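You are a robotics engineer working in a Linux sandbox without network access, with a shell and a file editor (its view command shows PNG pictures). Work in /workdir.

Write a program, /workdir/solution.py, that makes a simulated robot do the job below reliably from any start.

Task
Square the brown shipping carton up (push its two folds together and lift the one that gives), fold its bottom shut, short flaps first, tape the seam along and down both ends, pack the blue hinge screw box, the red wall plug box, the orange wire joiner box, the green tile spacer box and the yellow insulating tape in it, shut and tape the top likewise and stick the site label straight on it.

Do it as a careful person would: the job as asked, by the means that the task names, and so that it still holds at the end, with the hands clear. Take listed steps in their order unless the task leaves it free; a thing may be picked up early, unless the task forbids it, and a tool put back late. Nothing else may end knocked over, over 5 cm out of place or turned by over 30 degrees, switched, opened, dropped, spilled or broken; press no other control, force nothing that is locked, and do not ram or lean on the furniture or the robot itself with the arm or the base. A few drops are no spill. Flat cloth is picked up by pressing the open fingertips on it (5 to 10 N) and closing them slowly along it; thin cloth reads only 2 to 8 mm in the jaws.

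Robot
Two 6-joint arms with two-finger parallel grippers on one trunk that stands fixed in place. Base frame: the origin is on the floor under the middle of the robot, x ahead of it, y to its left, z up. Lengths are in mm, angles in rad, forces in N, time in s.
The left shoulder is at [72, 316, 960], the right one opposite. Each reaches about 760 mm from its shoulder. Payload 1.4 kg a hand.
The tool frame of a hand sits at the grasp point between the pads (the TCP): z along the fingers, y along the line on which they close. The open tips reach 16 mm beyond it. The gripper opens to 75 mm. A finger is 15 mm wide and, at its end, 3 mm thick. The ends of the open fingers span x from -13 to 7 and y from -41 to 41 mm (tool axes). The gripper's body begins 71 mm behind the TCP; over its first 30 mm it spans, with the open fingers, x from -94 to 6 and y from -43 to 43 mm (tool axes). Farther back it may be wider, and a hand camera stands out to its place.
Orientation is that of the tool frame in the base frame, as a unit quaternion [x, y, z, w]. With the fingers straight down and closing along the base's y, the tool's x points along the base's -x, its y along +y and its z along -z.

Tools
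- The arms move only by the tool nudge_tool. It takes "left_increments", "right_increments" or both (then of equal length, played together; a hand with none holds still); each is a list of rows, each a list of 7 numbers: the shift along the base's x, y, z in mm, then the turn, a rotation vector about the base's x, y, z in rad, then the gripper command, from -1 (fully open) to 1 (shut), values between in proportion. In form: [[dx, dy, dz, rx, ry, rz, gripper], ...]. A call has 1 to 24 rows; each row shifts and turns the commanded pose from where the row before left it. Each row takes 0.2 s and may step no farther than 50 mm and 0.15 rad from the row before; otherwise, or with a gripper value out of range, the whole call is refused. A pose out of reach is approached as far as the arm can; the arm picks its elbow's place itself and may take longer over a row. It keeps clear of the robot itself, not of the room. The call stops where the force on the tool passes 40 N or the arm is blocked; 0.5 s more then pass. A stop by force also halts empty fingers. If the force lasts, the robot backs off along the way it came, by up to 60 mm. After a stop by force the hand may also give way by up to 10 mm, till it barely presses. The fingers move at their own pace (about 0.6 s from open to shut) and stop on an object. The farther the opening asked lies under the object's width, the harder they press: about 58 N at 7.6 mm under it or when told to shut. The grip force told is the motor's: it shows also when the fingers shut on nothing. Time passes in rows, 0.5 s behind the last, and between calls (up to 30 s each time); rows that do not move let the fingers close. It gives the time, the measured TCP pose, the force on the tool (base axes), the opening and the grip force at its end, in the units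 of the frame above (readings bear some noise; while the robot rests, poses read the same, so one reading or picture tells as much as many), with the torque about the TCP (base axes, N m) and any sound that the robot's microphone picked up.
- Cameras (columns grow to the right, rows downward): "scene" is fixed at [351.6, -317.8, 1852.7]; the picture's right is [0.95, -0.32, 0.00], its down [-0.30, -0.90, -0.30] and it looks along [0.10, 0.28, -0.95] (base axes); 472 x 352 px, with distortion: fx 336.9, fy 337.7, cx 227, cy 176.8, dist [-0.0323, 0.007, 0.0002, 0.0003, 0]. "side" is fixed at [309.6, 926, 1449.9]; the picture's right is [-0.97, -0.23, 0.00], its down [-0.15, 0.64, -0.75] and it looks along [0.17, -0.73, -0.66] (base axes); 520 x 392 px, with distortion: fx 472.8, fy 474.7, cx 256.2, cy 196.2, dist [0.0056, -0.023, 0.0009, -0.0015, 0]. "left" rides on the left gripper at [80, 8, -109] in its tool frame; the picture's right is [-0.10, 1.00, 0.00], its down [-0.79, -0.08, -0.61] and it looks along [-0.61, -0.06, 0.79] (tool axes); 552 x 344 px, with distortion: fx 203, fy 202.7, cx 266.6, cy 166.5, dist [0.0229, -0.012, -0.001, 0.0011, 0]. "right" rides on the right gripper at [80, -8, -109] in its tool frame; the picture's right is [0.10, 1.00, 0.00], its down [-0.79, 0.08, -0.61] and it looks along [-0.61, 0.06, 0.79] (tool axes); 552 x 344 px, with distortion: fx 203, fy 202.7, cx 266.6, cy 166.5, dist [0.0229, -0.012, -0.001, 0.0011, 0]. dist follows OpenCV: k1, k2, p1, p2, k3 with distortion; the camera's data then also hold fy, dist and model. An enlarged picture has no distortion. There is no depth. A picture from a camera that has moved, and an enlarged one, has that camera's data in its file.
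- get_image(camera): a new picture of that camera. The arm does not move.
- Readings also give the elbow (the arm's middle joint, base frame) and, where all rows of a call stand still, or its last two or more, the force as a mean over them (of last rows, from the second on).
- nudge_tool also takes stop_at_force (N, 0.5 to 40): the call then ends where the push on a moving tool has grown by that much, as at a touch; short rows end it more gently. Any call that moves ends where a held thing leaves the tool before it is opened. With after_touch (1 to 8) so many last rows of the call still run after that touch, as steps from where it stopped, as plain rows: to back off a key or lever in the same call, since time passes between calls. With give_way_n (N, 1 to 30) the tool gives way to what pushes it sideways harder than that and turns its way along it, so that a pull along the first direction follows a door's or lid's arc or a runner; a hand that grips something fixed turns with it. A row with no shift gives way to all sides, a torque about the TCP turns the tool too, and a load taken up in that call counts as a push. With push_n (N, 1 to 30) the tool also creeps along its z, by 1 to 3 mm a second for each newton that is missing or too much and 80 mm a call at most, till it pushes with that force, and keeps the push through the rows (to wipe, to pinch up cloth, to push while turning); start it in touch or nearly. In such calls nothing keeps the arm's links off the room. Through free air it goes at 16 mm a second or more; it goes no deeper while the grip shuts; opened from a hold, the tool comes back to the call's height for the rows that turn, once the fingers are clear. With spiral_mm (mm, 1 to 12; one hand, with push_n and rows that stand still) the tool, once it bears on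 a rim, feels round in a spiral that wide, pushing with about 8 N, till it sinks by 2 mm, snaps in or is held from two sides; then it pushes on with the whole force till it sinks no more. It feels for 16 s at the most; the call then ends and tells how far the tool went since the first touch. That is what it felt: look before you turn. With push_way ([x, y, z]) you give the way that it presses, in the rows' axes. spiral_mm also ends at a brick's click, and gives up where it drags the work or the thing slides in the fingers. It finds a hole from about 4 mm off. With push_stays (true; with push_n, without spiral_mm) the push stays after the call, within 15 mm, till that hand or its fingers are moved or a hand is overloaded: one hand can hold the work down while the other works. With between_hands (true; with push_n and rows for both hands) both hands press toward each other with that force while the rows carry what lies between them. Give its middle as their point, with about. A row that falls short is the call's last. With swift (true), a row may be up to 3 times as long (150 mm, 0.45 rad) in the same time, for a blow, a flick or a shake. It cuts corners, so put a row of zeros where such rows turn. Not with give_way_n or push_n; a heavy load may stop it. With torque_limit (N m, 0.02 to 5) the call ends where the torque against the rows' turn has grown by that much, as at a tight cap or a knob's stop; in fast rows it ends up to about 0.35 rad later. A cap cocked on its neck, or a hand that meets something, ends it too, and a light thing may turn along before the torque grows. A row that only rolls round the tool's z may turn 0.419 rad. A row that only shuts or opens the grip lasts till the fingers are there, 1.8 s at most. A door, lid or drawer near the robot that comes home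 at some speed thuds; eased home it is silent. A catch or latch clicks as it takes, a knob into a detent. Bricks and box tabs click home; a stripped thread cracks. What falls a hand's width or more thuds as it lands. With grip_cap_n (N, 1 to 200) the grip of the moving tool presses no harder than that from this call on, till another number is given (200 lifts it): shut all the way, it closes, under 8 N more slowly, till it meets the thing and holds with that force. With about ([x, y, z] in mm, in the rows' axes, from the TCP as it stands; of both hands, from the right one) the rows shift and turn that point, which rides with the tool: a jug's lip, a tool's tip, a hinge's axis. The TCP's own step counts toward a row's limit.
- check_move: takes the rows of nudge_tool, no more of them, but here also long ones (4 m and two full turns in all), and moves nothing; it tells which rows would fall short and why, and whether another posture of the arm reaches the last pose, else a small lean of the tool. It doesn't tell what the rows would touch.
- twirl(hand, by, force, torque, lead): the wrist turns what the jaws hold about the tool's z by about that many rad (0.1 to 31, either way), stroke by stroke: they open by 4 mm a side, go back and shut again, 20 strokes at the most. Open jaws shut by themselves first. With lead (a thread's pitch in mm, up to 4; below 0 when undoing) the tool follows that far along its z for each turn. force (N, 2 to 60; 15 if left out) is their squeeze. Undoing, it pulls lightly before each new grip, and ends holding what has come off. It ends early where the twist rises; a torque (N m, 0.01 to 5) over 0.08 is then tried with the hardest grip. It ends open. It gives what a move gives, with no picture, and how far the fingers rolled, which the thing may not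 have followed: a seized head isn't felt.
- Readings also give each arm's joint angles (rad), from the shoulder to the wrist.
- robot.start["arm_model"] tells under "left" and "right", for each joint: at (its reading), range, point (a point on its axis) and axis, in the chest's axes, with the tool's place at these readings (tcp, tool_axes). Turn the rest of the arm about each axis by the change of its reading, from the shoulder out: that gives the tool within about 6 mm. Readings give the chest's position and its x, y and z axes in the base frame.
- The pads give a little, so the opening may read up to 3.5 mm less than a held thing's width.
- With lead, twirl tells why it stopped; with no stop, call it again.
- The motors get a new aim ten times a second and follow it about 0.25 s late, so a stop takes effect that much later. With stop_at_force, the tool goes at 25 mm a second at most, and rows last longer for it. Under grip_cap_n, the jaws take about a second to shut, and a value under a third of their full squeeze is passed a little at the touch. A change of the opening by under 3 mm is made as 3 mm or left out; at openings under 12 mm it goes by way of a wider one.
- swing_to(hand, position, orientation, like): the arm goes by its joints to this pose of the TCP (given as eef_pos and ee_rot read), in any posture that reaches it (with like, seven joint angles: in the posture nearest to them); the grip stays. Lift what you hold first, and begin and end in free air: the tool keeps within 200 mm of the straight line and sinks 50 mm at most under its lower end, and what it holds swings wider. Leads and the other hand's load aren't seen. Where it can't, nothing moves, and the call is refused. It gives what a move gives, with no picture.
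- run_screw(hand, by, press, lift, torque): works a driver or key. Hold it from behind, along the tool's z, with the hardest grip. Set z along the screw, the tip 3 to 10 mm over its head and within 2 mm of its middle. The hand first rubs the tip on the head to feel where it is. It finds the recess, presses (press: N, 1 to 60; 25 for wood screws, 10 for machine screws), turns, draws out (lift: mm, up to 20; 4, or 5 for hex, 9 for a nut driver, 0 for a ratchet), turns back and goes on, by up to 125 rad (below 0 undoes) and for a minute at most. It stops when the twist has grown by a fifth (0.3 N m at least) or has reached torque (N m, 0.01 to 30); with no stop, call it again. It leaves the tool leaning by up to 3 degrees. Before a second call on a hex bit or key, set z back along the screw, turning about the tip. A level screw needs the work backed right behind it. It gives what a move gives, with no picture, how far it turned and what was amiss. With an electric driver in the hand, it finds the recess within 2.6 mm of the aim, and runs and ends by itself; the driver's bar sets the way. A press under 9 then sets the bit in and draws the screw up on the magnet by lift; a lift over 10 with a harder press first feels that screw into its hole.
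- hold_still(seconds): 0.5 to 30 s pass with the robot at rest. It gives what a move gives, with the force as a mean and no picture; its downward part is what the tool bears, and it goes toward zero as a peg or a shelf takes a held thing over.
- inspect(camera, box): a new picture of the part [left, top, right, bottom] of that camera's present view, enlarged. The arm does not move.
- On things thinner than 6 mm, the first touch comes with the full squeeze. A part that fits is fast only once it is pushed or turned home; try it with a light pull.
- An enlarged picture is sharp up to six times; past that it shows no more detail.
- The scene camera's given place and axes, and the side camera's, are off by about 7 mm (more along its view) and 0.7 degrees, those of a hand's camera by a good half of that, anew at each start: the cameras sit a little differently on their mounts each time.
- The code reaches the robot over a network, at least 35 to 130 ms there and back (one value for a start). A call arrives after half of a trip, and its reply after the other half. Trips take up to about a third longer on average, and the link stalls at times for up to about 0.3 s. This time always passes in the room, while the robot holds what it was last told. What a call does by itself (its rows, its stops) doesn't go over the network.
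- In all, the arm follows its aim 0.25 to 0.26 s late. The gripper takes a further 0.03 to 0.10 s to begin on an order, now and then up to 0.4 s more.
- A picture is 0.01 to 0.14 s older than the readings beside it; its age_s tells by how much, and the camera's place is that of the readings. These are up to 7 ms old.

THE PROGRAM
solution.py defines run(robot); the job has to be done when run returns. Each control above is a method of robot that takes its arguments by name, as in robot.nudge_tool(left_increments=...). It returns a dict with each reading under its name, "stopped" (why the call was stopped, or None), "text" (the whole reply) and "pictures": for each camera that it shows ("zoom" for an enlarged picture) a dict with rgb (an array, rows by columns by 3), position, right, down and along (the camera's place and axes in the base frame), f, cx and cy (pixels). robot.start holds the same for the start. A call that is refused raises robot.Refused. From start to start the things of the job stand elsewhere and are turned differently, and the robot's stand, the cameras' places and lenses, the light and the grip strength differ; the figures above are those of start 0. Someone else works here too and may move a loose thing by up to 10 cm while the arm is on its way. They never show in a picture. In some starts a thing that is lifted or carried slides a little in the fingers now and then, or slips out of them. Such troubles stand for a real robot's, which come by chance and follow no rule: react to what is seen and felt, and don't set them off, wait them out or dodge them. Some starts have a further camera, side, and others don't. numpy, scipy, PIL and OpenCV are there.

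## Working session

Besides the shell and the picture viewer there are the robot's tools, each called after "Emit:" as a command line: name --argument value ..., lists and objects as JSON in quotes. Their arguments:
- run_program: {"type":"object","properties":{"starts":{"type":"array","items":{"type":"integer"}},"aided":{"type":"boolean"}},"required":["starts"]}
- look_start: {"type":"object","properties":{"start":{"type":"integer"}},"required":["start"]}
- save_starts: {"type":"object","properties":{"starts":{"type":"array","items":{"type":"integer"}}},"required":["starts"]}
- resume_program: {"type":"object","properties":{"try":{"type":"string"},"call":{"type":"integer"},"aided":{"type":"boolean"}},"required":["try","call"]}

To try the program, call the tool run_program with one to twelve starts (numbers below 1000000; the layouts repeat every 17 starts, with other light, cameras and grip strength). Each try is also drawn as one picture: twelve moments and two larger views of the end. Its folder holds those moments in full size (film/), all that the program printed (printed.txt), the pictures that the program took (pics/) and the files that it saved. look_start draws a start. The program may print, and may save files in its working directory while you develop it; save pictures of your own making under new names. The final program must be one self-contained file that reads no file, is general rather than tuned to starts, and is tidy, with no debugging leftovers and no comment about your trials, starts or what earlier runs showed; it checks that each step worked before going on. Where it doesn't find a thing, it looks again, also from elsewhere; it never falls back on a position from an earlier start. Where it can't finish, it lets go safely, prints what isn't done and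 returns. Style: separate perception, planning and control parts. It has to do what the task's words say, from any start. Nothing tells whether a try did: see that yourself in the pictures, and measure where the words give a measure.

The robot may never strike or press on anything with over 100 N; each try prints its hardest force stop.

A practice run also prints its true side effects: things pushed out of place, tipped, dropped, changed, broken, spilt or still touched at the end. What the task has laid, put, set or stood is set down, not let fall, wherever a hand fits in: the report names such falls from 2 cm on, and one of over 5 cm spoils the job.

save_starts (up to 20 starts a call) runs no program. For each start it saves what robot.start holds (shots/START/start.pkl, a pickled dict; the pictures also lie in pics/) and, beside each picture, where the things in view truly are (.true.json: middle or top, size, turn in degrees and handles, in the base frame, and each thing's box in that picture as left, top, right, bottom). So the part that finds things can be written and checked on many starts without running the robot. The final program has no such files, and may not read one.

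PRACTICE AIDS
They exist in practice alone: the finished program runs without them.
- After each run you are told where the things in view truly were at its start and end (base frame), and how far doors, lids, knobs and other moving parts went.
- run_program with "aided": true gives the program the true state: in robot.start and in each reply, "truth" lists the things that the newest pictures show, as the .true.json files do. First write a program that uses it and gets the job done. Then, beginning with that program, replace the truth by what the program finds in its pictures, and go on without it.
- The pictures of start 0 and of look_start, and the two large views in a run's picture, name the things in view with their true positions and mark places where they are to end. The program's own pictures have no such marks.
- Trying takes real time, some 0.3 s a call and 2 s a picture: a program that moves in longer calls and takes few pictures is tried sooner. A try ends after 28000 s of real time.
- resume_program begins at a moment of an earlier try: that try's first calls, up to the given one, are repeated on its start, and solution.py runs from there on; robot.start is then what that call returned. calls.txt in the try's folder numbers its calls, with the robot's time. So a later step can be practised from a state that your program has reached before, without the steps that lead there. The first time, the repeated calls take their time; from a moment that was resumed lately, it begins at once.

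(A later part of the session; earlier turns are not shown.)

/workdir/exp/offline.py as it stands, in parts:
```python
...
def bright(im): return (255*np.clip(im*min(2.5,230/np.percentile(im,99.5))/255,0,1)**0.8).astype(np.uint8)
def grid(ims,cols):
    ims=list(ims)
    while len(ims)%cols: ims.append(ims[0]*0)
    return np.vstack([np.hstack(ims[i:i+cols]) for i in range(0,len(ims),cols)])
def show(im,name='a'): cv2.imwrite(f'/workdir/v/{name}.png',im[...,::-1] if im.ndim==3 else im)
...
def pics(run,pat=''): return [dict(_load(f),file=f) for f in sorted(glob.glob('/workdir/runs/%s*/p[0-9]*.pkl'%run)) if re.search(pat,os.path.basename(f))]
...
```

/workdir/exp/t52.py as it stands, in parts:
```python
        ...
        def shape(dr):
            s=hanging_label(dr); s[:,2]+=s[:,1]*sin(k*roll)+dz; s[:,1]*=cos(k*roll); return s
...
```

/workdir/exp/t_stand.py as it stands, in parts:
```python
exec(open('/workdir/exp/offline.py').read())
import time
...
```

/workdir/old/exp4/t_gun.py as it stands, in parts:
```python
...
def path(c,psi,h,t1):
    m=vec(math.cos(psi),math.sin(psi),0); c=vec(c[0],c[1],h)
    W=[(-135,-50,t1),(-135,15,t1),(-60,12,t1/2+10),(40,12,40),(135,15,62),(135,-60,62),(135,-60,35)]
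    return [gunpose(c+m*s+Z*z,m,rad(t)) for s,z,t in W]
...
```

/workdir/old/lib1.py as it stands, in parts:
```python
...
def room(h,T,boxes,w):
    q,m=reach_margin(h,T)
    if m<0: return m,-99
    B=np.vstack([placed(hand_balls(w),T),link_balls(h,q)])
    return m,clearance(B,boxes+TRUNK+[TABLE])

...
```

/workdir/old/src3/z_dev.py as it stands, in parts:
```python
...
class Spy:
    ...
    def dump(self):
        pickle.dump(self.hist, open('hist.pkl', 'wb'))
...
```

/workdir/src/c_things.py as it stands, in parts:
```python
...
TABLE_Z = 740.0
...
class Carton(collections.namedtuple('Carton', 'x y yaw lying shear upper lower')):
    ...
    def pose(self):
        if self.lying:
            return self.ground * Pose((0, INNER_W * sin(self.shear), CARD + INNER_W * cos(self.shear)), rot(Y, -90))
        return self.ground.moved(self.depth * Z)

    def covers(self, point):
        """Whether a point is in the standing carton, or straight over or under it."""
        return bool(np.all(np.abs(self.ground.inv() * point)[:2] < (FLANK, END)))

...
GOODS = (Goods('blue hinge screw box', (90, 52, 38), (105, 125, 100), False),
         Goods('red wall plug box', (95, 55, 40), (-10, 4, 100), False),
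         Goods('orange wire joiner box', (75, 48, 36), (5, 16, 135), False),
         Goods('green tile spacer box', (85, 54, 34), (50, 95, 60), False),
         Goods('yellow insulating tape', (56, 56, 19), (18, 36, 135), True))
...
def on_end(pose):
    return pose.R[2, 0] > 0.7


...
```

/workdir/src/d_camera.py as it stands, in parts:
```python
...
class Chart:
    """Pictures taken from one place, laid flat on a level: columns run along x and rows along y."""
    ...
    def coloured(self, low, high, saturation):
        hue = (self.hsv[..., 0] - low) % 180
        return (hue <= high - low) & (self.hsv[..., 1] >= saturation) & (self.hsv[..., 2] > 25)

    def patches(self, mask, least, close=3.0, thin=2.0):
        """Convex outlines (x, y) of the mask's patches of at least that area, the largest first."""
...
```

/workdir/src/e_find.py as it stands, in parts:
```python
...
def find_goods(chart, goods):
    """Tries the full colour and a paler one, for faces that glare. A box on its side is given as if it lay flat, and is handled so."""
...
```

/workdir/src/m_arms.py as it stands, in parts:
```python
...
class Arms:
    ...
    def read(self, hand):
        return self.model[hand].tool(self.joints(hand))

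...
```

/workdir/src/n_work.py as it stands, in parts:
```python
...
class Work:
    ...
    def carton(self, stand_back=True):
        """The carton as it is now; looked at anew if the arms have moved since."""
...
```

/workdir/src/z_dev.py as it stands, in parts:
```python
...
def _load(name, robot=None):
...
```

```bash
cd /workdir && sed -n 1,150p src/c_things.py
```

```text
# ======================================================================================
# MODELS: the things of the job
# ======================================================================================
TABLE_Z = 740.0
TABLE = Box(Pose((600, 0, TABLE_Z - 50)), (900, 2000, 100))

CARD = 3.5                            # thickness of the carton's board
INNER_L, INNER_W = 120.0, 85.0        # from the carton's middle to the inside of its walls
LONG_HINGE, SHORT_HINGE = 51.0, 47.0  # from the carton's middle to the flap creases
FLAP, TAPE = 86.0, 48.0               # their widths
HALF_L, HALF_W = INNER_L + CARD / 2, INNER_W + CARD / 2
TOP, END, FLANK = LONG_HINGE + CARD / 2, INNER_L + CARD, INNER_W + CARD
NEAR, FAR, LEFT, RIGHT = range(4)     # the walls and their flaps
INWARD = (X, -X, -Y, Y)
UP, FOLDED = (0, 0, 0, 0), (90, 90, 90, 90)
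FLAT = -88.0                          # shear of the carton that is not yet squared up


class Carton(collections.namedtuple('Carton', 'x y yaw lying shear upper lower')):
    """The carton, resting at x, y. Its frame has x across the seam, y along it and z toward the upper flaps.

    The upper flaps are those that are worked on. Lying, the carton rests on its near wall and has them
    toward the robot. Shear is the slant of the short walls.
    """

    def but(self, **changes):
        return self._replace(**changes)

    def with_flaps(self, angles):
        return self.but(upper=tuple(angles.get(flap, angle) for flap, angle in enumerate(self.upper)))

    @property
    def depth(self):
        """From the middle down to the lower end."""
        return TOP if self.lower == FOLDED else LONG_HINGE + FLAP - 1

    @property
    def ground(self):
        return level_pose(self.x, self.y, TABLE_Z, self.yaw)

    @property
    def pose(self):
        if self.lying:
            return self.ground * Pose((0, INNER_W * sin(self.shear), CARD + INNER_W * cos(self.shear)), rot(Y, -90))
        return self.ground.moved(self.depth * Z)

    def covers(self, point):
        """Whether a point is in the standing carton, or straight over or under it."""
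        return bool(np.all(np.abs(self.ground.inv() * point)[:2] < (FLANK, END)))

    def boxes(self):
        pose, across, boxes = self.pose, rot(Z, self.shear) @ X, []
        walls = ((-INNER_W * across, -X, INNER_L, LONG_HINGE), (INNER_W * across, X, INNER_L, LONG_HINGE),
                 (INNER_L * Y, np.cross(Z, across), INNER_W, SHORT_HINGE), (-INNER_L * Y, np.cross(across, Z), INNER_W, SHORT_HINGE))
        for (middle, out, span, hinge), upper, lower in zip(walls, self.upper, self.lower):
            wall = pose * Pose(middle + out * CARD / 2, np.column_stack([out, np.cross(Z, out), Z]))
            boxes.append(Box(wall, (CARD, 2 * (span + CARD * cos(self.shear)), 2 * hinge)))
            for up, angle in ((1, upper), (-1, lower)):
                boxes.append(Box(wall * Pose(up * hinge * Z, rot(Y, -up * angle)) * Pose(up * FLAP / 2 * Z), (CARD, 2 * span - 5, FLAP)))
        return boxes

    def tape(self):
        """Thin boxes for the tape that keeps a shut end shut."""
        parts = [((0, 0, TOP), (TAPE, 2 * END, 2))] + [((0, s * END, TOP - 30), (TAPE, 2, 60)) for s in (-1, 1)]
        shut = [up for up, flaps in ((1, self.upper), (-1, self.lower)) if flaps == FOLDED]
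        return [Box(self.pose * Pose(vec(1, 1, up) * middle), size) for up in shut for middle, size in parts]


Goods = collections.namedtuple('Goods', 'name size colour round')  # a colour is (hue from, hue to, least saturation)
GOODS = (Goods('blue hinge screw box', (90, 52, 38), (105, 125, 100), False),
         Goods('red wall plug box', (95, 55, 40), (-10, 4, 100), False),
         Goods('orange wire joiner box', (75, 48, 36), (5, 16, 135), False),
         Goods('green tile spacer box', (85, 54, 34), (50, 95, 60), False),
         Goods('yellow insulating tape', (56, 56, 19), (18, 36, 135), True))
# A box's frame has x along its length and y across its width. These are its axes when it has tumbled.
ON_SIDE, ON_END = rot(X, 90), rot(Y, -90)


def on_end(pose):
    return pose.R[2, 0] > 0.7


# The tape gun's frame sits in the middle of its handle: x toward the roller, z along the roll's axis.
GUN_Z, GUN_WEIGHT, GUN_RED = 769.0, 3.9, (-8, 7, 100)
HANDLE, HANDLE_TOP, HUB, HUB_RADIUS = (130, 22, 34), (130, 22, 24), vec(123, 25.5, 26), 36.0
ROLLER, GUN_MASS_CENTRE, GUN_TOE = vec(231, -34, 0), vec(111, 14, 0), vec(241, -1, -29)
RED, BROWN, STEEL = range(3)
GUN_PARTS = ((RED, np.vstack([corners(vec(*HANDLE) - cut) for cut in ((0, 6, 10), (6, 0, 10), (6, 8, 2))])),  # handle
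             (BROWN, prism(ring(HUB, 53)[::2], -24, 24)), (BROWN, prism(((172, 44), (217, -38), (226, -44)), -24, 24)),  # roll, strip
             (RED, prism(ring(HUB, 37)[::2], 25)), (RED, prism(ring(HUB, 37)[::2], -25)),  # hub
             (STEEL, prism(((50, -12), (50, 40), (154, 40), (238, -30), (230, -39)), -29, -26)))  # plate
GUN_HULL = np.vstack([points for _, points in GUN_PARTS] + [prism(ring(ROLLER, 14)[::4], -24, 24), prism(ring(HUB, 10)[::4], 27)])
GUN_BALLS = np.vstack([beads((-60, 0, 0), (60, 0, 0), 13, 12), beads(ROLLER - 20 * Z, ROLLER + 20 * Z, 12, 10),
                       beads((211, -26, -27), (66, 0, -27), 6, 12)] +
                      [np.column_stack([ring((*HUB[:2], z), 43)[::2], np.full(16, 14)]) for z in (-14, 14)])
GUN_RESTS = ((0, 0), (90, 6.7), (180, 3.7), (-90, 21), (-90, -47))  # the rolls and slopes at which it rests on a table
GUN_HELD = Pose((23, 0, 13), rot(Y, -18))  # about how it hangs in the right hand's tool frame

# The label's frame has x along it, away from the free end that overhangs the feeder.
LABEL, LABEL_Z = (114, 76, 0.2), 815.0


def hanging_label(droop):
    """Points on the edges of a label that is held by its free end, at height zero, and whose other end slopes down by `droop`."""
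    slopes = np.radians(np.interp(np.linspace(0, 1, 12), (0.1, 0.45, 1), (22, 0.85 * droop, droop)))
    x, z = LABEL[0] / 12 * np.cumsum([np.append(0, np.cos(slopes)), np.append(0, -np.sin(slopes))], 1)
    return np.array([(a - x[-1] / 2, side * (LABEL[1] - 3) / 2, b) for a, b in zip(x, z) for side in (-1, 1)])


def resting_gun(roll, slope):
    """The gun on the table under the origin, rolled about its handle; unrolled, it lies on its plate."""
    R = rot(Y, -slope) @ rot(X, roll)
    return Pose((TABLE_Z - (GUN_HULL @ R[2]).min()) * Z, R)


def roll_of(gun):
    return 90 * round(deg(math.atan2(gun.R[2, 1], gun.R[2, 2])) / 90) % 360


def across_handle(gun):
    """The handle's width as seen from above."""
    return HANDLE[2] if roll_of(gun) % 180 else HANDLE[1]


class Room:
    """Where the things were last seen; packed goods in the carton's frame. What is in a hand or not yet found is left out."""

    def __init__(self):
        self.carton = self.gun = self.feeder = self.board = None
        self.goods, self.packed = {}, {}
        self.stopped_short = collections.Counter()  # how often each thing has not gone down into its place
        self.gun_zone = None  # a box round wherever a fallen gun may reach, till it has been made out

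    def boxes(self, without=()):
        boxes = [Box(pose, goods.size) for goods, pose in self.goods.items() if goods not in without]
        if self.carton and 'carton' not in without:
            boxes += self.carton.boxes() + [Box(self.carton.pose * pose, goods.size) for goods, pose in self.packed.items()]
        if self.gun and 'gun' not in without:
            boxes += [] if 'handle' in without else [Box(self.gun, HANDLE)]
            boxes += [Box(self.gun * Pose((152, -14, 0)), (182, 66, 58)), Box(self.gun * Pose((63, 12, -27)), (22, 48, 4))]
            boxes += [Box(self.gun * level_pose(*HUB[:2], 0, yaw), (110, 44, 58)) for yaw in (0, 45, 90, 135)]
        if self.gun_zone:
            boxes.append(self.gun_zone)
        if self.feeder and 'feeder' not in without:
            boxes.append(Box(self.feeder * Pose((28, 0, -39)), (120, 118, 75)))
        if self.board:
            boxes.append(Box(self.board * Pose(R=rot(Y, 30)) * Pose((10, 0, 150)), (20, 440, 300)))
        return boxes
```

```bash
cd /workdir && export OMP_NUM_THREADS=1 && rm -f v/a.png && cat > /tmp/t1.py <<'E'
exec(open('exp/offline.py').read())
p=pics('108_start141','p0751')[0]
print(p.keys())
v=p['view']; room=p['room']; c=room.carton
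ch=Chart([v], c.pose.p[:2]-130, c.pose.p[:2]+130, TABLE_Z+45)
g=GOODS[2]
m=ch.coloured(*g.colour)
print([ (cv2.contourArea(x), x.mean(0)) for x in ch.patches(m,0.15*g.size[0]*g.size[1])])
a=cv2.resize(v.rgb,(600,int(600*v.rgb.shape[0]/v.rgb.shape[1])))
b=cv2.resize(ch.rgb.astype(np.uint8),(400,400)); mm=cv2.resize((m*255).astype(np.uint8),(400,400))[...,None].repeat(3,2)
H=max(a.shape[0],400)
pad=lambda x:np.vstack([x,np.zeros((H-x.shape[0],x.shape[1],3),np.uint8)])
show(np.hstack([pad(a),pad(b),pad(mm)]))
E
python3 /tmp/t1.py; sed -n 54,92p src/d_camera.py
```

```text
dict_keys(['view', 'truth', 'balls', 'tools', 'room', 'guesses', 'widths', 'file'])
[(778.125057220459, array([467.2, 116.1], dtype=float32))]
def disc(radius):
    return cv2.getStructuringElement(cv2.MORPH_ELLIPSE, (2 * round(radius) + 1,) * 2)


DIRECTIONS = ring((0, 0, 0), 1)[:, :2]


class Chart:
    """Pictures taken from one place, laid flat on a level: columns run along x and rows along y."""

    def __init__(self, views, low, high, z, step=1.25):
        self.eye, self.low, self.z, self.step = views[0].pose.p, np.array(low, float), z, step
        x, y = np.meshgrid(np.arange(low[0], high[0], step), np.arange(low[1], high[1], step))
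        self.points = np.dstack([x, y, np.full_like(x, z)])
        self.paint(views)

    def paint(self, views):
        self.rgb = np.zeros(self.points.shape, np.uint8)
        for view in views:
            colours, seen = view.sample(self.points)
            self.rgb[seen] = colours[seen]
        self.hsv = cv2.cvtColor(cv2.GaussianBlur(self.rgb, (0, 0), 0.8), cv2.COLOR_RGB2HSV).astype(np.int16)

    def coloured(self, low, high, saturation):
        hue = (self.hsv[..., 0] - low) % 180
        return (hue <= high - low) & (self.hsv[..., 1] >= saturation) & (self.hsv[..., 2] > 25)

    def patches(self, mask, least, close=3.0, thin=2.0):
        """Convex outlines (x, y) of the mask's patches of at least that area, the largest first."""
        mask = cv2.morphologyEx(mask.astype(np.uint8), cv2.MORPH_CLOSE, disc(close / self.step))
        cv2.drawContours(mask, cv2.findContours(mask, cv2.RETR_EXTERNAL, cv2.CHAIN_APPROX_SIMPLE)[0], -1, 1, cv2.FILLED)
        mask = cv2.morphologyEx(mask, cv2.MORPH_OPEN, disc(thin / self.step))
        hulls = [cv2.convexHull(c) for c in cv2.findContours(mask, cv2.RETR_EXTERNAL, cv2.CHAIN_APPROX_SIMPLE)[0]]
        hulls = [(self.low + self.step * h[:, 0]).astype(np.float32) for h in hulls]
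        return sorted((h for h in hulls if cv2.contourArea(h) >= least), key=cv2.contourArea, reverse=True)

    def shadow(self, points):
        """Where points in space show on the chart."""
        return self.eye[:2] + (points - self.eye)[..., :2] * ((self.eye[2] - self.z) / np.maximum(self.eye[2] - points[..., 2:], 20))
```

View /workdir/v/a.png

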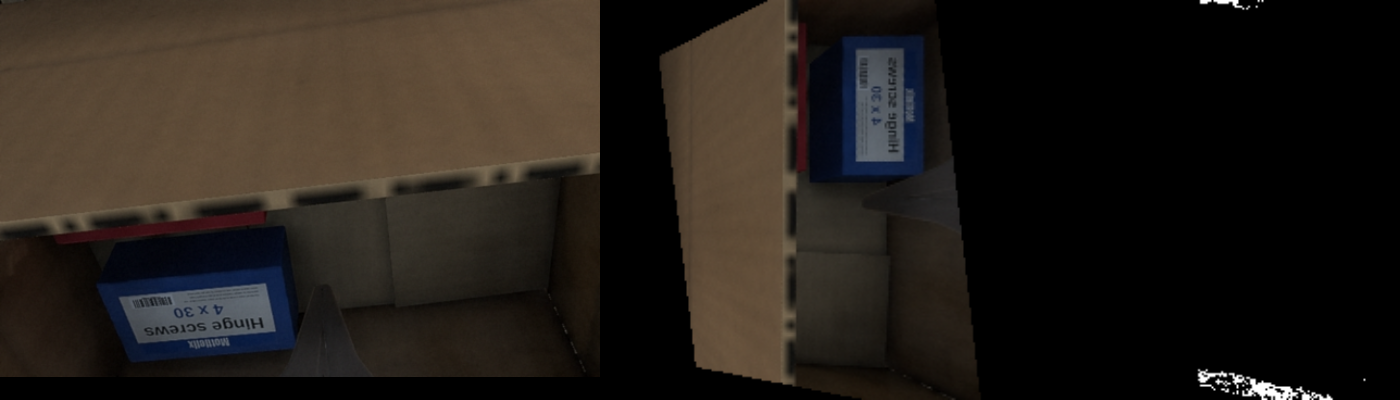

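```bash
cd /workdir && export OMP_NUM_THREADS=1 && cat > /tmp/t2.py <<'E'
exec(open('exp/offline.py').read())
import glob
rows=[]
for run in sorted(set(os.path.basename(d) for d in glob.glob('runs/10[0-8]_start*')+glob.glob('runs/09*_start*'))):
    for f in sorted(glob.glob('runs/%s/p[0-9]*_packed_*.pkl'%run)):
        p=_load(f); v=p['view']; c=p['room'].carton
        ch=Chart([v], c.pose.p[:2]-130, c.pose.p[:2]+130, TABLE_Z+45)
        T={t['name']:t for t in p['truth']} if isinstance(p['truth'],list) else p['truth']
        for g in (GOODS[2],GOODS[4]):
            m=ch.coloured(*g.colour)
            inside = g in p['room'].packed
            for x in ch.patches(m,0.15*g.size[0]*g.size[1]):
                if not c.covers(np.append(x.mean(0),0)): continue
                mm=np.zeros(m.shape,np.uint8); cv2.fillConvexPoly(mm,((x-ch.low)/ch.step).astype(np.int32),1)
                sel=(mm>0)&m
                card=ch.coloured(8,35,30)
                rows.append((g.name[:3],run,os.path.basename(f)[:5],f[-9:-4],len(p['room'].packed),int(cv2.contourArea(x)),np.median(ch.hsv[sel],0).astype(int).tolist(),int(np.median(ch.hsv[card][:,2])) if card.any() else 0,int(np.percentile(ch.hsv[...,2],95))))
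import pickle; pickle.dump(rows,open('/tmp/rows.pkl','wb'))
for n in ('ora','yel'):
    R=[r for r in rows if r[0]==n]
    first=2 if n=='ora' else 4
    for lab,sel in (('before',[r for r in R if r[4]<first]),('after',[r for r in R if r[4]>=first])):
        print(n,lab,len(sel))
        for r in sorted(sel,key=lambda r:r[6][2])[:14 if lab=='after' else 0]+sorted(sel,key=lambda r:-r[6][2])[:8 if lab=='before' else 0]: print('   ',r[1:])
E
python3 /tmp/t2.py
```

```text
ora before 8
    ('108_start138', 'p1342', 'scene', 1, 2358, [11, 190, 115], 61, 127)
    ('090_start66', 'p0490', 'scene', 1, 26782, [14, 137, 101], 83, 108)
    ('108_start146', 'p1256', '_left', 1, 5446, [11, 192, 79], 57, 111)
    ('090_start73', 'p0549', 'scene', 1, 3160, [14, 152, 45], 71, 135)
    ('100_start92', 'p0481', 'scene', 1, 782, [16, 144, 41], 60, 131)
    ('095_start78', 'p0585', 'scene', 1, 984, [16, 148, 39], 54, 109)
    ('108_start138', 'p1311', 'scene', 0, 2041, [15, 148, 35], 62, 121)
    ('108_start138', 'p1342', 'scene', 1, 1470, [15, 148, 35], 61, 127)
ora after 160
    ('108_start141', 'p0751', '_left', 2, 778, [16, 145, 31], 81, 98)
    ('108_start138', 'p1373', 'scene', 2, 1582, [15, 147, 35], 61, 127)
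    ('090_start73', 'p0610', 'scene', 3, 1228, [12, 162, 36], 62, 166)
    ('095_start78', 'p0635', 'scene', 3, 1029, [15, 152, 36], 55, 118)
    ('090_start73', 'p0610', 'scene', 3, 671, [16, 147, 37], 62, 166)
    ('090_start73', 'p0637', 'scene', 4, 1693, [14, 162, 38], 99, 163)
    ('090_start66', 'p0553', 'scene', 3, 22546, [14, 141, 48], 76, 117)
    ('090_start66', 'p0522', 'scene', 2, 21456, [13, 143, 51], 66, 116)
    ('108_start139', 'p0988', '_left', 4, 4760, [11, 196, 66], 96, 106)
    ('100_start90', 'p0632', 'scene', 4, 4022, [11, 188, 71], 82, 107)
    ('090_start69', 'p0524', 'scene', 2, 4389, [11, 201, 73], 53, 125)
    ('108_start139', 'p0842', '_left', 3, 3615, [11, 191, 74], 94, 100)
    ('090_start69', 'p0580', 'scene', 3, 4229, [11, 200, 75], 73, 131)
    ('104_start115', 'p0610', 'scene', 4, 4891, [11, 193, 76], 58, 103)
yel before 12
    ('108_start141', 'p1030', 'scene', 3, 2639, [26, 209, 117], 67, 104)
    ('108_start138', 'p1530', 'scene', 3, 2585, [25, 158, 116], 54, 99)
    ('108_start146', 'p1415', 'scene', 3, 1695, [26, 225, 110], 63, 113)
    ('108_start138', 'p0733', 'scene', 0, 562, [18, 141, 39], 67, 105)
    ('108_start138', 'p0985', 'scene', 0, 775, [18, 142, 39], 66, 104)
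    ('108_start138', 'p1126', 'scene', 0, 480, [18, 144, 39], 66, 105)
    ('108_start138', 'p1274', 'scene', 0, 512, [18, 141, 39], 66, 105)
    ('108_start138', 'p1126', 'scene', 0, 1139, [18, 144, 38], 66, 105)
yel after 43
    ('090_start69', 'p0609', 'scene', 4, 2747, [25, 207, 86], 64, 95)
    ('108_start143', 'p0793', '_left', 4, 865, [26, 220, 89], 72, 100)
    ('096_start85', 'p0631', 'scene', 4, 2608, [24, 213, 91], 81, 109)
    ('108_start137', 'p0721', 'scene', 4, 2607, [27, 206, 93], 47, 91)
    ('095_start84', 'p0597', 'scene', 4, 2550, [25, 210, 96], 61, 95)
    ('095_start80', 'p0703', 'scene', 4, 2617, [24, 204, 97], 56, 100)
    ('104_start115', 'p0610', 'scene', 4, 2828, [26, 205, 102], 58, 103)
    ('100_start90', 'p0632', 'scene', 4, 2733, [26, 208, 103], 82, 107)
    ('104_start113', 'p0767', 'scene', 4, 2600, [25, 214, 104], 55, 107)
    ('095_start89', 'p0571', 'scene', 4, 2539, [26, 199, 106], 76, 115)
    ('100_start99', 'p0568', 'scene', 4, 2765, [25, 209, 114], 72, 113)
    ('104_start112', 'p0597', 'scene', 4, 2782, [25, 221, 114], 66, 113)
    ('104_start114', 'p0686', 'scene', 4, 2701, [26, 219, 114], 62, 116)
    ('104_start117', 'p0607', 'scene', 4, 2609, [27, 179, 114], 78, 119)
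```

```bash
cd /workdir && export OMP_NUM_THREADS=1 && cat > /tmp/t2.py <<'E'
exec(open('exp/offline.py').read())
import glob
res=collections.defaultdict(collections.Counter)
def shows2(view,carton,goods,k):
    chart = Chart([view], carton.pose.p[:2] - 130, carton.pose.p[:2] + 130, TABLE_Z + 45)
    value=chart.hsv[...,2]; face=goods.size[0]*goods.size[1]
    patches = chart.patches(chart.coloured(*goods.colour)&(value>k*np.percentile(value,95)), 0.15 * face)
    return any(carton.covers(np.append(patch.mean(0), 0)) and cv2.contourArea(patch)<3*face for patch in patches)
for run in sorted(set(os.path.basename(d) for d in glob.glob('runs/10[0-8]_start*')+glob.glob('runs/09*_start*'))):
    stress=run[:3] in('108','107')
    for f in sorted(glob.glob('runs/%s/p[0-9]*_packed_*.pkl'%run)):
        p=_load(f); v=p['view']; c=p['room'].carton; pk=p['room'].packed
        for i,g in enumerate(GOODS):
            kind='cur' if i==len(pk) and not stress else 'outside' if g in p['room'].goods else None
            if kind:
                for k in (0,0.35,0.45,0.55): res[g.name[:3],kind][k]+=shows2(v,c,g,k)
                res[g.name[:3],kind]['n']+=1
for k in sorted(res): print(k,dict(res[k]))
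E
python3 /tmp/t2.py
```

```text
('blu', 'cur') {0: 39, 0.35: 39, 0.45: 39, 0.55: 39, 'n': 40}
('blu', 'outside') {0: 0, 0.35: 0, 0.45: 0, 0.55: 0, 'n': 9}
('gre', 'cur') {0: 40, 0.35: 39, 0.45: 35, 0.55: 2, 'n': 42}
('gre', 'outside') {0: 0, 0.35: 0, 0.45: 0, 0.55: 0, 'n': 174}
('ora', 'cur') {0: 41, 0.35: 41, 0.45: 41, 0.55: 41, 'n': 43}
('ora', 'outside') {0: 4, 0.35: 1, 0.45: 0, 0.55: 1, 'n': 116}
('red', 'cur') {0: 40, 0.35: 40, 0.45: 40, 0.55: 40, 'n': 41}
('red', 'outside') {0: 0, 0.35: 0, 0.45: 0, 0.55: 0, 'n': 62}
('yel', 'cur') {0: 39, 0.35: 39, 0.45: 39, 0.55: 39, 'n': 39}
('yel', 'outside') {0: 5, 0.35: 0, 0.45: 0, 0.55: 0, 'n': 229}
```

```bash
cd /workdir && for s in 138 146; do echo "#### $s"; awk '/^== /{on=($2==14)} on' runs/108_start$s/log.txt | grep -v "^#.*\(recover\|wait\|sweep\)" | grep -v "SEEN\|^#.*carton:4" | awk '/INJECTED/{on=1} on' | cut -c1-150 | head -36; done
```

```text
#### 138
   INJECTED DROP at (530 188 997)
#722 set_down:8 L(553 125 1035) e(84 184 19) F(0 -0 -0) w0.0
   GOODS dropped blu (564 180 800) yaw 108.0 tilt 90 fresh
   !! step failed: injected drop
== 14 packing the blue hinge screw box (resume at 731, t=834)
#735 approach_goods:2 L(290 505 1062) e(-3 -2 -2) F(-1 -0 0) w75.1
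#748 approach_goods:12 L(565 179 826) e(1 2 -0) F(-6 1 -1) w75.1
#760 approach_goods:12 L(562 178 826) e(-2 1 -0) F(-6 1 0) w75.1 | S(431 -11) y1.0 s1 (1 1 -0 -0)
#772 approach_goods:12 L(561 178 826) e(-2 1 -0) F(5 -1 0) w75.1
#784 approach_goods:14 L(452 293 900) e(-4 2 1) F(-4 -1 -0) w75.1
#796 approach_goods:14 L(510 192 924) e(-0 -4 -0) F(-5 0 -2) w75.1
   !! step failed: the blue hinge screw box is not to be made out from the hand
== 14 packing the blue hinge screw box (resume at 807, t=909)
#810 approach_goods:12 L(575 177 824) e(-5 1 -0) F(-6 1 -1) w75.1
#824 approach_goods:12 L(558 175 826) e(-6 -2 0) F(-6 1 -1) w75.1 | S(429 -12) y1.0 s1 (1 1 -0 -0)
#836 approach_goods:12 L(561 173 830) e(-3 -4 4) F(-8 2 -1) w75.1
#848 approach_goods:14 L(448 197 902) e(-6 -2 -4) F(-3 -1 -1) w75.1
#851 approach_goods:14 L(569 238 879) e(-4 -4 -0) F(-4 -1 -0) w75.1
   !! step failed: the blue hinge screw box is not to be made out from the hand
== 14 packing the blue hinge screw box (resume at 862, t=974)
#865 approach_goods:12 L(567 167 867) e(-0 -2 3) F(-6 2 -1) w75.1
#879 approach_goods:12 L(561 166 827) e(-5 -3 3) F(4 -1 1) w75.1
#891 approach_goods:12 L(565 168 827) e(-2 -1 2) F(-5 0 -1) w75.1
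#893 approach_goods:12 L(565 167 825) e(-2 -2 1) F(2 -1 1) w75.1
#905 approach_goods:14 L(549 171 863) e(-4 0 1) F(2 -0 0) w75.1
#917 approach_goods:14 L(432 227 995) e(-3 4 -0) F(-2 1 -1) w75.1
   !! step failed: the blue hinge screw box is not to be made out from the hand
== 14 packing the blue hinge screw box (resume at 928, t=1047)
#931 approach_goods:12 L(589 163 831) e(0 -0 4) F(-4 -0 0) w75.1
#934 approach_goods:12 L(570 163 821) e(-1 -2 2) F(-6 1 -0) w75.1
#948 approach_goods:12 L(564 191 817) e(-3 -2 3) F(-3 -1 0) w75.1
#960 approach_goods:14 L(434 271 933) e(-2 1 3) F(-3 0 -2) w75.1
#972 approach_goods:14 L(373 175 973) e(-2 -1 -1) F(2 -0 0) w75.1
   !! step failed: the blue hinge screw box is not to be made out from the hand
== 14 packing the blue hinge screw box (resume at 983, t=1105)
#998 approach_goods:12 L(563 193 825) e(-3 -1 3) F(-0 -0 0) w75.1
#### 146
   INJECTED DROP at (552 233 953)
#541 set_down:8 L(558 138 1033) e(91 185 18) F(-1 0 0) w0.0
   GOODS dropped blu (589 219 793) yaw 122.0 tilt 0 fresh
   !! step failed: injected drop
#555 packed:7 L(334 45 975) e(3 2 1) F(-2 2 -1) w0.0
== 14 packing the blue hinge screw box (resume at 555, t=717)
#561 approach_goods:2 L(285 510 1062) e(1 2 0) F(0 0 0) w75.1
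#574 approach_goods:12 L(603 247 814) e(-1 4 1) F(-5 -1 1) w75.1
#586 approach_goods:12 L(603 245 817) e(-1 2 4) F(2 -0 1) w75.1
#598 approach_goods:12 L(604 248 818) e(0 5 5) F(-5 -1 -0) w75.1
#610 approach_goods:14 L(524 244 904) e(-2 1 0) F(-1 0 1) w75.1
#613 approach_goods:14 L(486 292 923) e(-1 0 1) F(-2 -1 -1) w75.1
#616 approach_goods:21 L(612 231 817) e(-1 1 4) F(-1 0 0) w75.1
#618 pick_up:2 L(627 212 810) e(4 2 23) F(-4 0 5) w75.1
#620 pick_up:3 L(640 180 776) e(11 -7 23) F(-0 0 2) w75.1
   !! TROUBLE at pick_up:4 the fingers do not get round the blue hinge screw box
   !! step failed: the fingers do not get round the blue hinge screw box
== 14 packing the blue hinge screw box (resume at 632, t=798)
#635 approach_goods:4 L(549 295 874) e(2 2 3) F(1 0 0) w75.1
#638 approach_goods:12 L(605 243 823) e(2 -2 4) F(4 0 0) w75.1
#652 approach_goods:12 L(588 172 828) e(-1 2 5) F(3 -2 0) w75.1
#664 approach_goods:12 L(587 171 825) e(-2 1 2) F(-2 1 -0) w75.1
#676 approach_goods:14 L(470 249 877) e(-0 4 5) F(-4 -1 0) w75.1
#688 approach_goods:14 L(450 286 905) e(0 1 3) F(-2 -1 0) w75.1
   !! step failed: the blue hinge screw box is not to be made out from the hand
   !! TROUBLE at viewpoint:16 the left hand has no place to look from
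#708 packed:7 L(396 85 982) e(2 0 -0) F(-1 2 -1) w75.1
== 14 packing the blue hinge screw box (resume at 708, t=878)
#725 approach_goods:12 L(588 171 826) e(-1 1 2) F(4 -1 1) w75.1
#737 approach_goods:12 L(589 171 826) e(-1 1 2) F(-4 2 -1) w75.1
#749 approach_goods:12 L(589 165 824) e(-1 -1 2) F(-4 1 0) w75.1
#761 approach_goods:14 L(462 219 871) e(-2 0 1) F(1 -0 -0) w75.1
#773 approach_goods:14 L(533 209 884) e(1 1 1) F(-6 0 -2) w75.1
   !! step failed: the blue hinge screw box is not to be made out from the hand
#787 packed:7 L(334 51 999) e(-2 3 2) F(-0 -1 0) w75.1
== 14 packing the blue hinge screw box (resume at 787, t=962)
```

```bash
cd /workdir && awk '/^# PLANNING: packing/{on=1} /^# PLANNING: the label/{on=0} on' src/k_poses.py | head -150; grep -n "^# PLANNING" src/k_poses.py; grep -n "def plan_making_way" -A16 src/k_poses.py
```

```text
# PLANNING: packing
# ======================================================================================
FLOOR = 2 * CARD - TOP  # height of the carton's floor in its frame
SPARE = 8               # by how much the fingers open to let go
HOVER = 70              # from how far the hand takes its last look at a thing
# The boxes lie two by two on the floor; the roll lies on either pair. Each spot is x, y and the height of what is under it.
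SPOTS = dict(zip(GOODS, ([(46, -70, 0)], [(-30, -68, 0)], [(46, 34, 0)], [(-29, 35, 0)], [(8, 15, 36), (8, -40, 40), (8, -60, 40)])))

# grip: the tool in the thing's frame; pick: the tool's pose; places: where the thing may go
Taking = collections.namedtuple('Taking', 'ease grip pick places')


def slots(room, goods):
    """The poses, in the carton's frame, that a thing may be packed in: its own or, if it will not go down there, on top of a box."""
    tops = [(*pose.p[:2], other.size[2]) for other, pose in room.packed.items() if pose.p[2] < FLOOR + 30]
    failures = room.stopped_short[goods]
    spots = [tops[failures % len(tops)]] if failures > 1 and tops else SPOTS[goods]
    return [level_pose(x, y, FLOOR + under + goods.size[2] / 2, 90) for x, y, under in spots]


def headroom(carton, goods, place):
    """How much higher than its place a thing may rest without hindering the flaps."""
    return min(45, SHORT_HINGE - 8 - (carton.pose.inv() * place.p)[2] - goods.size[2] / 2)


def goods_balls(goods):
    length, width, height = goods.size
    if goods.round:
        return np.column_stack([ring((0, 0, 0), (length - height) / 2)[::3], np.full(11, height / 2)])
    ends = corners(vec(length, width, height) - 8)
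    return np.vstack([beads(a, b, 4, 15) for a, b in zip(ends[:4], ends[4:])])


def grips(goods, standing):
    """Ways to hold a thing across its width, from above as it is to lie, each with how awkward it is; a standing one aslant, by its end."""
    height, alongs = goods.size[2], (26,) if standing else (0,) if goods.round else (-26, -13, 0, 13, 26)
    for tilt, along in itertools.product((40, 50) if standing else (-3, 0, 5, 10, 15, 20, 25, 30, 40, 50), alongs):
        rise = max(height / 2 - 3 - tilt / 10, 20 - height / 2 + 6 * sin(abs(tilt)))
        yield abs(tilt) / 15 + abs(along) / 20, Pose((along, 0, rise), heading(90 - tilt, 180))


def picks(goods, pose, grip):
    """Tool poses that take a thing in a grip, each with how awkward it is. A standing box may hang steeper: setting it down lays it flat."""
    turns, sags = (90, (0, 15, 30, 45, 55)) if on_end(pose) else (20 if goods.round else 180, (0,))
    for turn, lean, sag in itertools.product(range(0, 360, turns), (0, -8, 8, -16, 16, -24, 24), sags):
        leaning = pose.turned(rot(Z, turn), pose.p) * Pose(R=rot(X, lean)) * grip.turned(rot(Y, sag), grip.p)
        lowest = min((leaning * vec(-3, side, 16))[2] for side in (-39, 39))
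        yield lean ** 2 / (20 if goods.round else 80) + sag / 25, leaning.moved(max(0, TABLE_Z + 4 - lowest) * Z)


def setting_down(space, goods, grip, places):
    """The easiest tool pose that sets a thing down at one of the places, if need be tipped on its lower edge; its ease and the place."""
    poses = [((place * Pose(R=rot(X, lean))).moved(goods.size[1] / 2 * sin(abs(lean)) * Z) * grip, lean, place)
             for place in places for lean in (0, -6, 6, -12, 12, -18, 18)]
    return max(((pose, space.ease(pose, 7) - abs(lean) / 12, place) for pose, lean, place in poses), key=lambda way: way[1])


def plan_taking(arm, room, goods, places, failed):
    """Of the grips that suit setting a thing down at one of the places, the best for taking it, and unlike picks that have failed."""
    boxes, pose = room.boxes(without=(goods,)), room.goods[goods]
    picking, placing = Space(arm, hand_balls(75), boxes), Space(arm, hand_balls(goods.size[1] + SPARE), boxes)
    options = [(setting_down(placing, goods, grip, places)[1], strain, grip) for strain, grip in grips(goods, on_end(pose))]
    least, plans = max(option[0] for option in options) - 4, []
    for place_ease, strain, grip in options:
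        for awkwardness, pick in picks(goods, pose, grip) if place_ease > least else ():
            ease = min(picking.ease(pick, 7), picking.ease(pick.backed(HOVER), 7)) - awkwardness
            ease -= 3 * sum(norm(pick.p - other.p) < 15 and pick.angle_to(other) < 12 for other in failed)
            plans.append((ease + place_ease - strain, Taking(ease, grip, pick, places)))
    return max(plans, key=lambda plan: plan[0])[1]


def over_flaps(carton):
    """The space over the standing flaps that a carried thing keeps out of, since it may hang lower than it was taken."""
    return Box(carton.pose * Pose((LONG_HINGE + FLAP) * Z), (2 * FLANK, 2 * END, 80))


def clearing(room, goods):
    """Poses at a free spot of the table near the left arm, where a thing can be set down to take it anew."""
    others = Obstacles(room.boxes(without=(goods,)))
    spots = [vec(x, y, TABLE_Z + goods.size[2] / 2) for x in range(420, 560, 20) for y in range(220, 420, 20)]
    spot = max(spots, key=lambda spot: min(105, others.clearance(np.append(spot, 0)[None])) - norm(spot[:2] - (440, 300)) / 20)
    return [level_pose(*spot, yaw) for yaw in (180, 150, 210)]


def neighbours(room, goods):
    """The things on the table that lie near enough to one to hinder the fingers, the nearest first."""
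    apart = {other: norm(pose.p - room.goods[goods].p) for other, pose in room.goods.items() if other != goods} if goods in room.goods else {}
    return sorted((other for other in apart if apart[other] < 110), key=apart.get)


def plan_moving_aside(arm, room, goods, failed):
    return plan_taking(arm, room, goods, clearing(room, goods), failed)


def plan_packing(arm, room, goods, failed):
    """How to take a thing, and where to put it: in the carton or, if it stands on end or no grip suits that, nearer on the table."""
    if on_end(room.goods[goods]):
        plan = plan_moving_aside(arm, room, goods, failed)
    else:
        direct = plan_taking(arm, room, goods, [room.carton.pose * slot for slot in slots(room, goods)], failed)
        roundabout = direct if direct.ease > 0 else plan_moving_aside(arm, room, goods, failed)
        plan = roundabout if roundabout.ease > direct.ease + 3 else direct
    require(plan.ease > -20, 'the %s is out of reach' % goods.name)
    return plan
4:# PLANNING: hand poses for the work on the carton (K is the carton's frame)
178:# PLANNING: the tape gun and the label
360:# PLANNING: packing
277:def plan_making_way(room, home):
278-    """Where the carton has to go if it may hide the gun, or is too near the gun or the gun's place; else None."""
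279-    carton, left, right = room.carton, SITE + (0, 130), SITE - (0, 130)
280-
281-    def at(site):
282-        return norm(site - carton[:2]) < 30 and abs(carton.yaw) < 8
283-
284-    if not room.gun:
285-        return right if at(left) else left
286-    site = left if (room.gun * GUN_MASS_CENTRE)[1] < SITE[1] + 50 else right
287-    gap = Obstacles(carton.boxes()).clearance(np.vstack([placed(GUN_BALLS, gun) for gun in (room.gun, home)]))
288-    return site if gap < 40 and not at(site) else None
289-
290-
291-def tilting_gun(lying, pivot, slope, pitch, borne):
292-    """The right hand's pose that has the gun, which pivots about a point of its own, raised on its toe."""
293-    point, axes = lying.turned(rot(lying.R[:, 1], slope), lying * GUN_TOE) * pivot, heading(pitch, lying.yaw)
```

```bash
cd /workdir && export OMP_NUM_THREADS=1 && rm -f v/a.png && cat > /tmp/t3.py <<'E'
exec(open('exp/offline.py').read())
ims=[]
for run,pat in (('108_start138',r'p07(49|61|85|97)|p08(49|52)'),('108_start146',r'p05(75|87)|p06(11|14|53|77)')):
    for p in pics(run,pat):
        v=p['view']; room=p['room']; g=GOODS[0]
        aim=room.goods.get(g)
        T=[t for t in (p['truth'] or []) if 'blue' in t['name']]
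        ch=Chart([v],aim.p[:2]-220,aim.p[:2]+220,TABLE_Z)
        pose,mis=find_goods(ch,g)
        print(os.path.basename(p['file']),'aim',aim.p,round(aim.yaw),on_end(aim),'found',None if not pose else (pose.p,round(pose.yaw),on_end(pose)),round(mis,1),'eye',v.pose.p, [{k:t[k] for k in t if k in('middle','top','turn')} for t in T])
        ims.append(cv2.resize(bright(v.rgb),(460,287)))
show(grid(ims,3))
E
python3 /tmp/t3.py
```

```text
Traceback (most recent call last):
  File "/tmp/t3.py", line 7, in <module>
    T=[t for t in (p['truth'] or []) if 'blue' in t['name']]
                                                  ~^^^^^^^^
TypeError: string indices must be integers, not 'str'
```

View /workdir/v/a.png

```text
The path /workdir/v/a.png does not exist. Please provide a valid path.
```

```bash
cd /workdir && export OMP_NUM_THREADS=1 && sed -i "s/T=\[t for t in (p\['truth'\] or \[\]) if 'blue' in t\['name'\]\]/T=[t for n,t in (p['truth'] or {}).items() if 'blue' in n]/" /tmp/t3.py && python3 /tmp/t3.py
```

```text
p0749_approach_goods_left.pkl aim [563.5 177.9 759. ] 108 False found (array([567.4, 173.1, 785. ]), -169, np.True_) 8.6 eye [539.6 286.1 926.7] [{}]
p0761_approach_goods_left.pkl aim [563.6 177.9 759. ] 108 False found (array([563.8, 182.4, 785. ]), -163, np.True_) 12.9 eye [536.9 284.6 926.7] [{}]
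p0785_approach_goods_left.pkl aim [563.6 177.5 759. ] 108 False found (array([592.1, 168.6, 759. ]), 109, np.False_) 7.6 eye [ 400.3  252.9 1034.3] [{}]
p0797_approach_goods_left.pkl aim [563.5 177.9 759. ] 108 False found (array([577. , 185.9, 759. ]), 111, np.False_) 4.0 eye [ 494.5  135.6 1061.1] [{}]
p0849_approach_goods_left.pkl aim [563.5 177.9 759. ] 108 False found (array([588.5, 186.4, 759. ]), 107, np.False_) 4.5 eye [ 437.   153.3 1044.3] [{}]
p0852_approach_goods_left.pkl aim [589.9 181.9 759. ] 108 False found (array([567.7, 169.9, 785. ]), -167, np.True_) 3.5 eye [509.5 360.2 940.2] [{}]
p0575_approach_goods_left.pkl aim [601.  232.8 759. ] 122 False found None inf eye [535.5 369.8 851. ] [{}]
p0587_approach_goods_left.pkl aim [601.3 232.4 759. ] 122 False found None inf eye [536.9 368.3 853.6] [{}]
p0611_approach_goods_left.pkl aim [601.1 232.7 759. ] 122 False found (array([610.8, 220. , 759. ]), 125, np.False_) 5.5 eye [399.6 233.1 978.4] [{}]
p0614_approach_goods_left.pkl aim [610.9 219.9 759. ] 125 False found (array([609.8, 219. , 759. ]), 121, np.False_) 3.6 eye [ 426.4  219.5 1033.6] [{}]
p0653_approach_goods_left.pkl aim [605.  208.7 759. ] 94 False found (array([599.5, 192.2, 785. ]), -156, np.True_) 14.1 eye [566.2  59.1 916.8] [{}]
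p0677_approach_goods_left.pkl aim [604.8 208.8 759. ] 95 False found (array([604.9, 203.2, 759. ]), 65, np.False_) 6.7 eye [ 459.1  207.5 1014.9] [{}]
```

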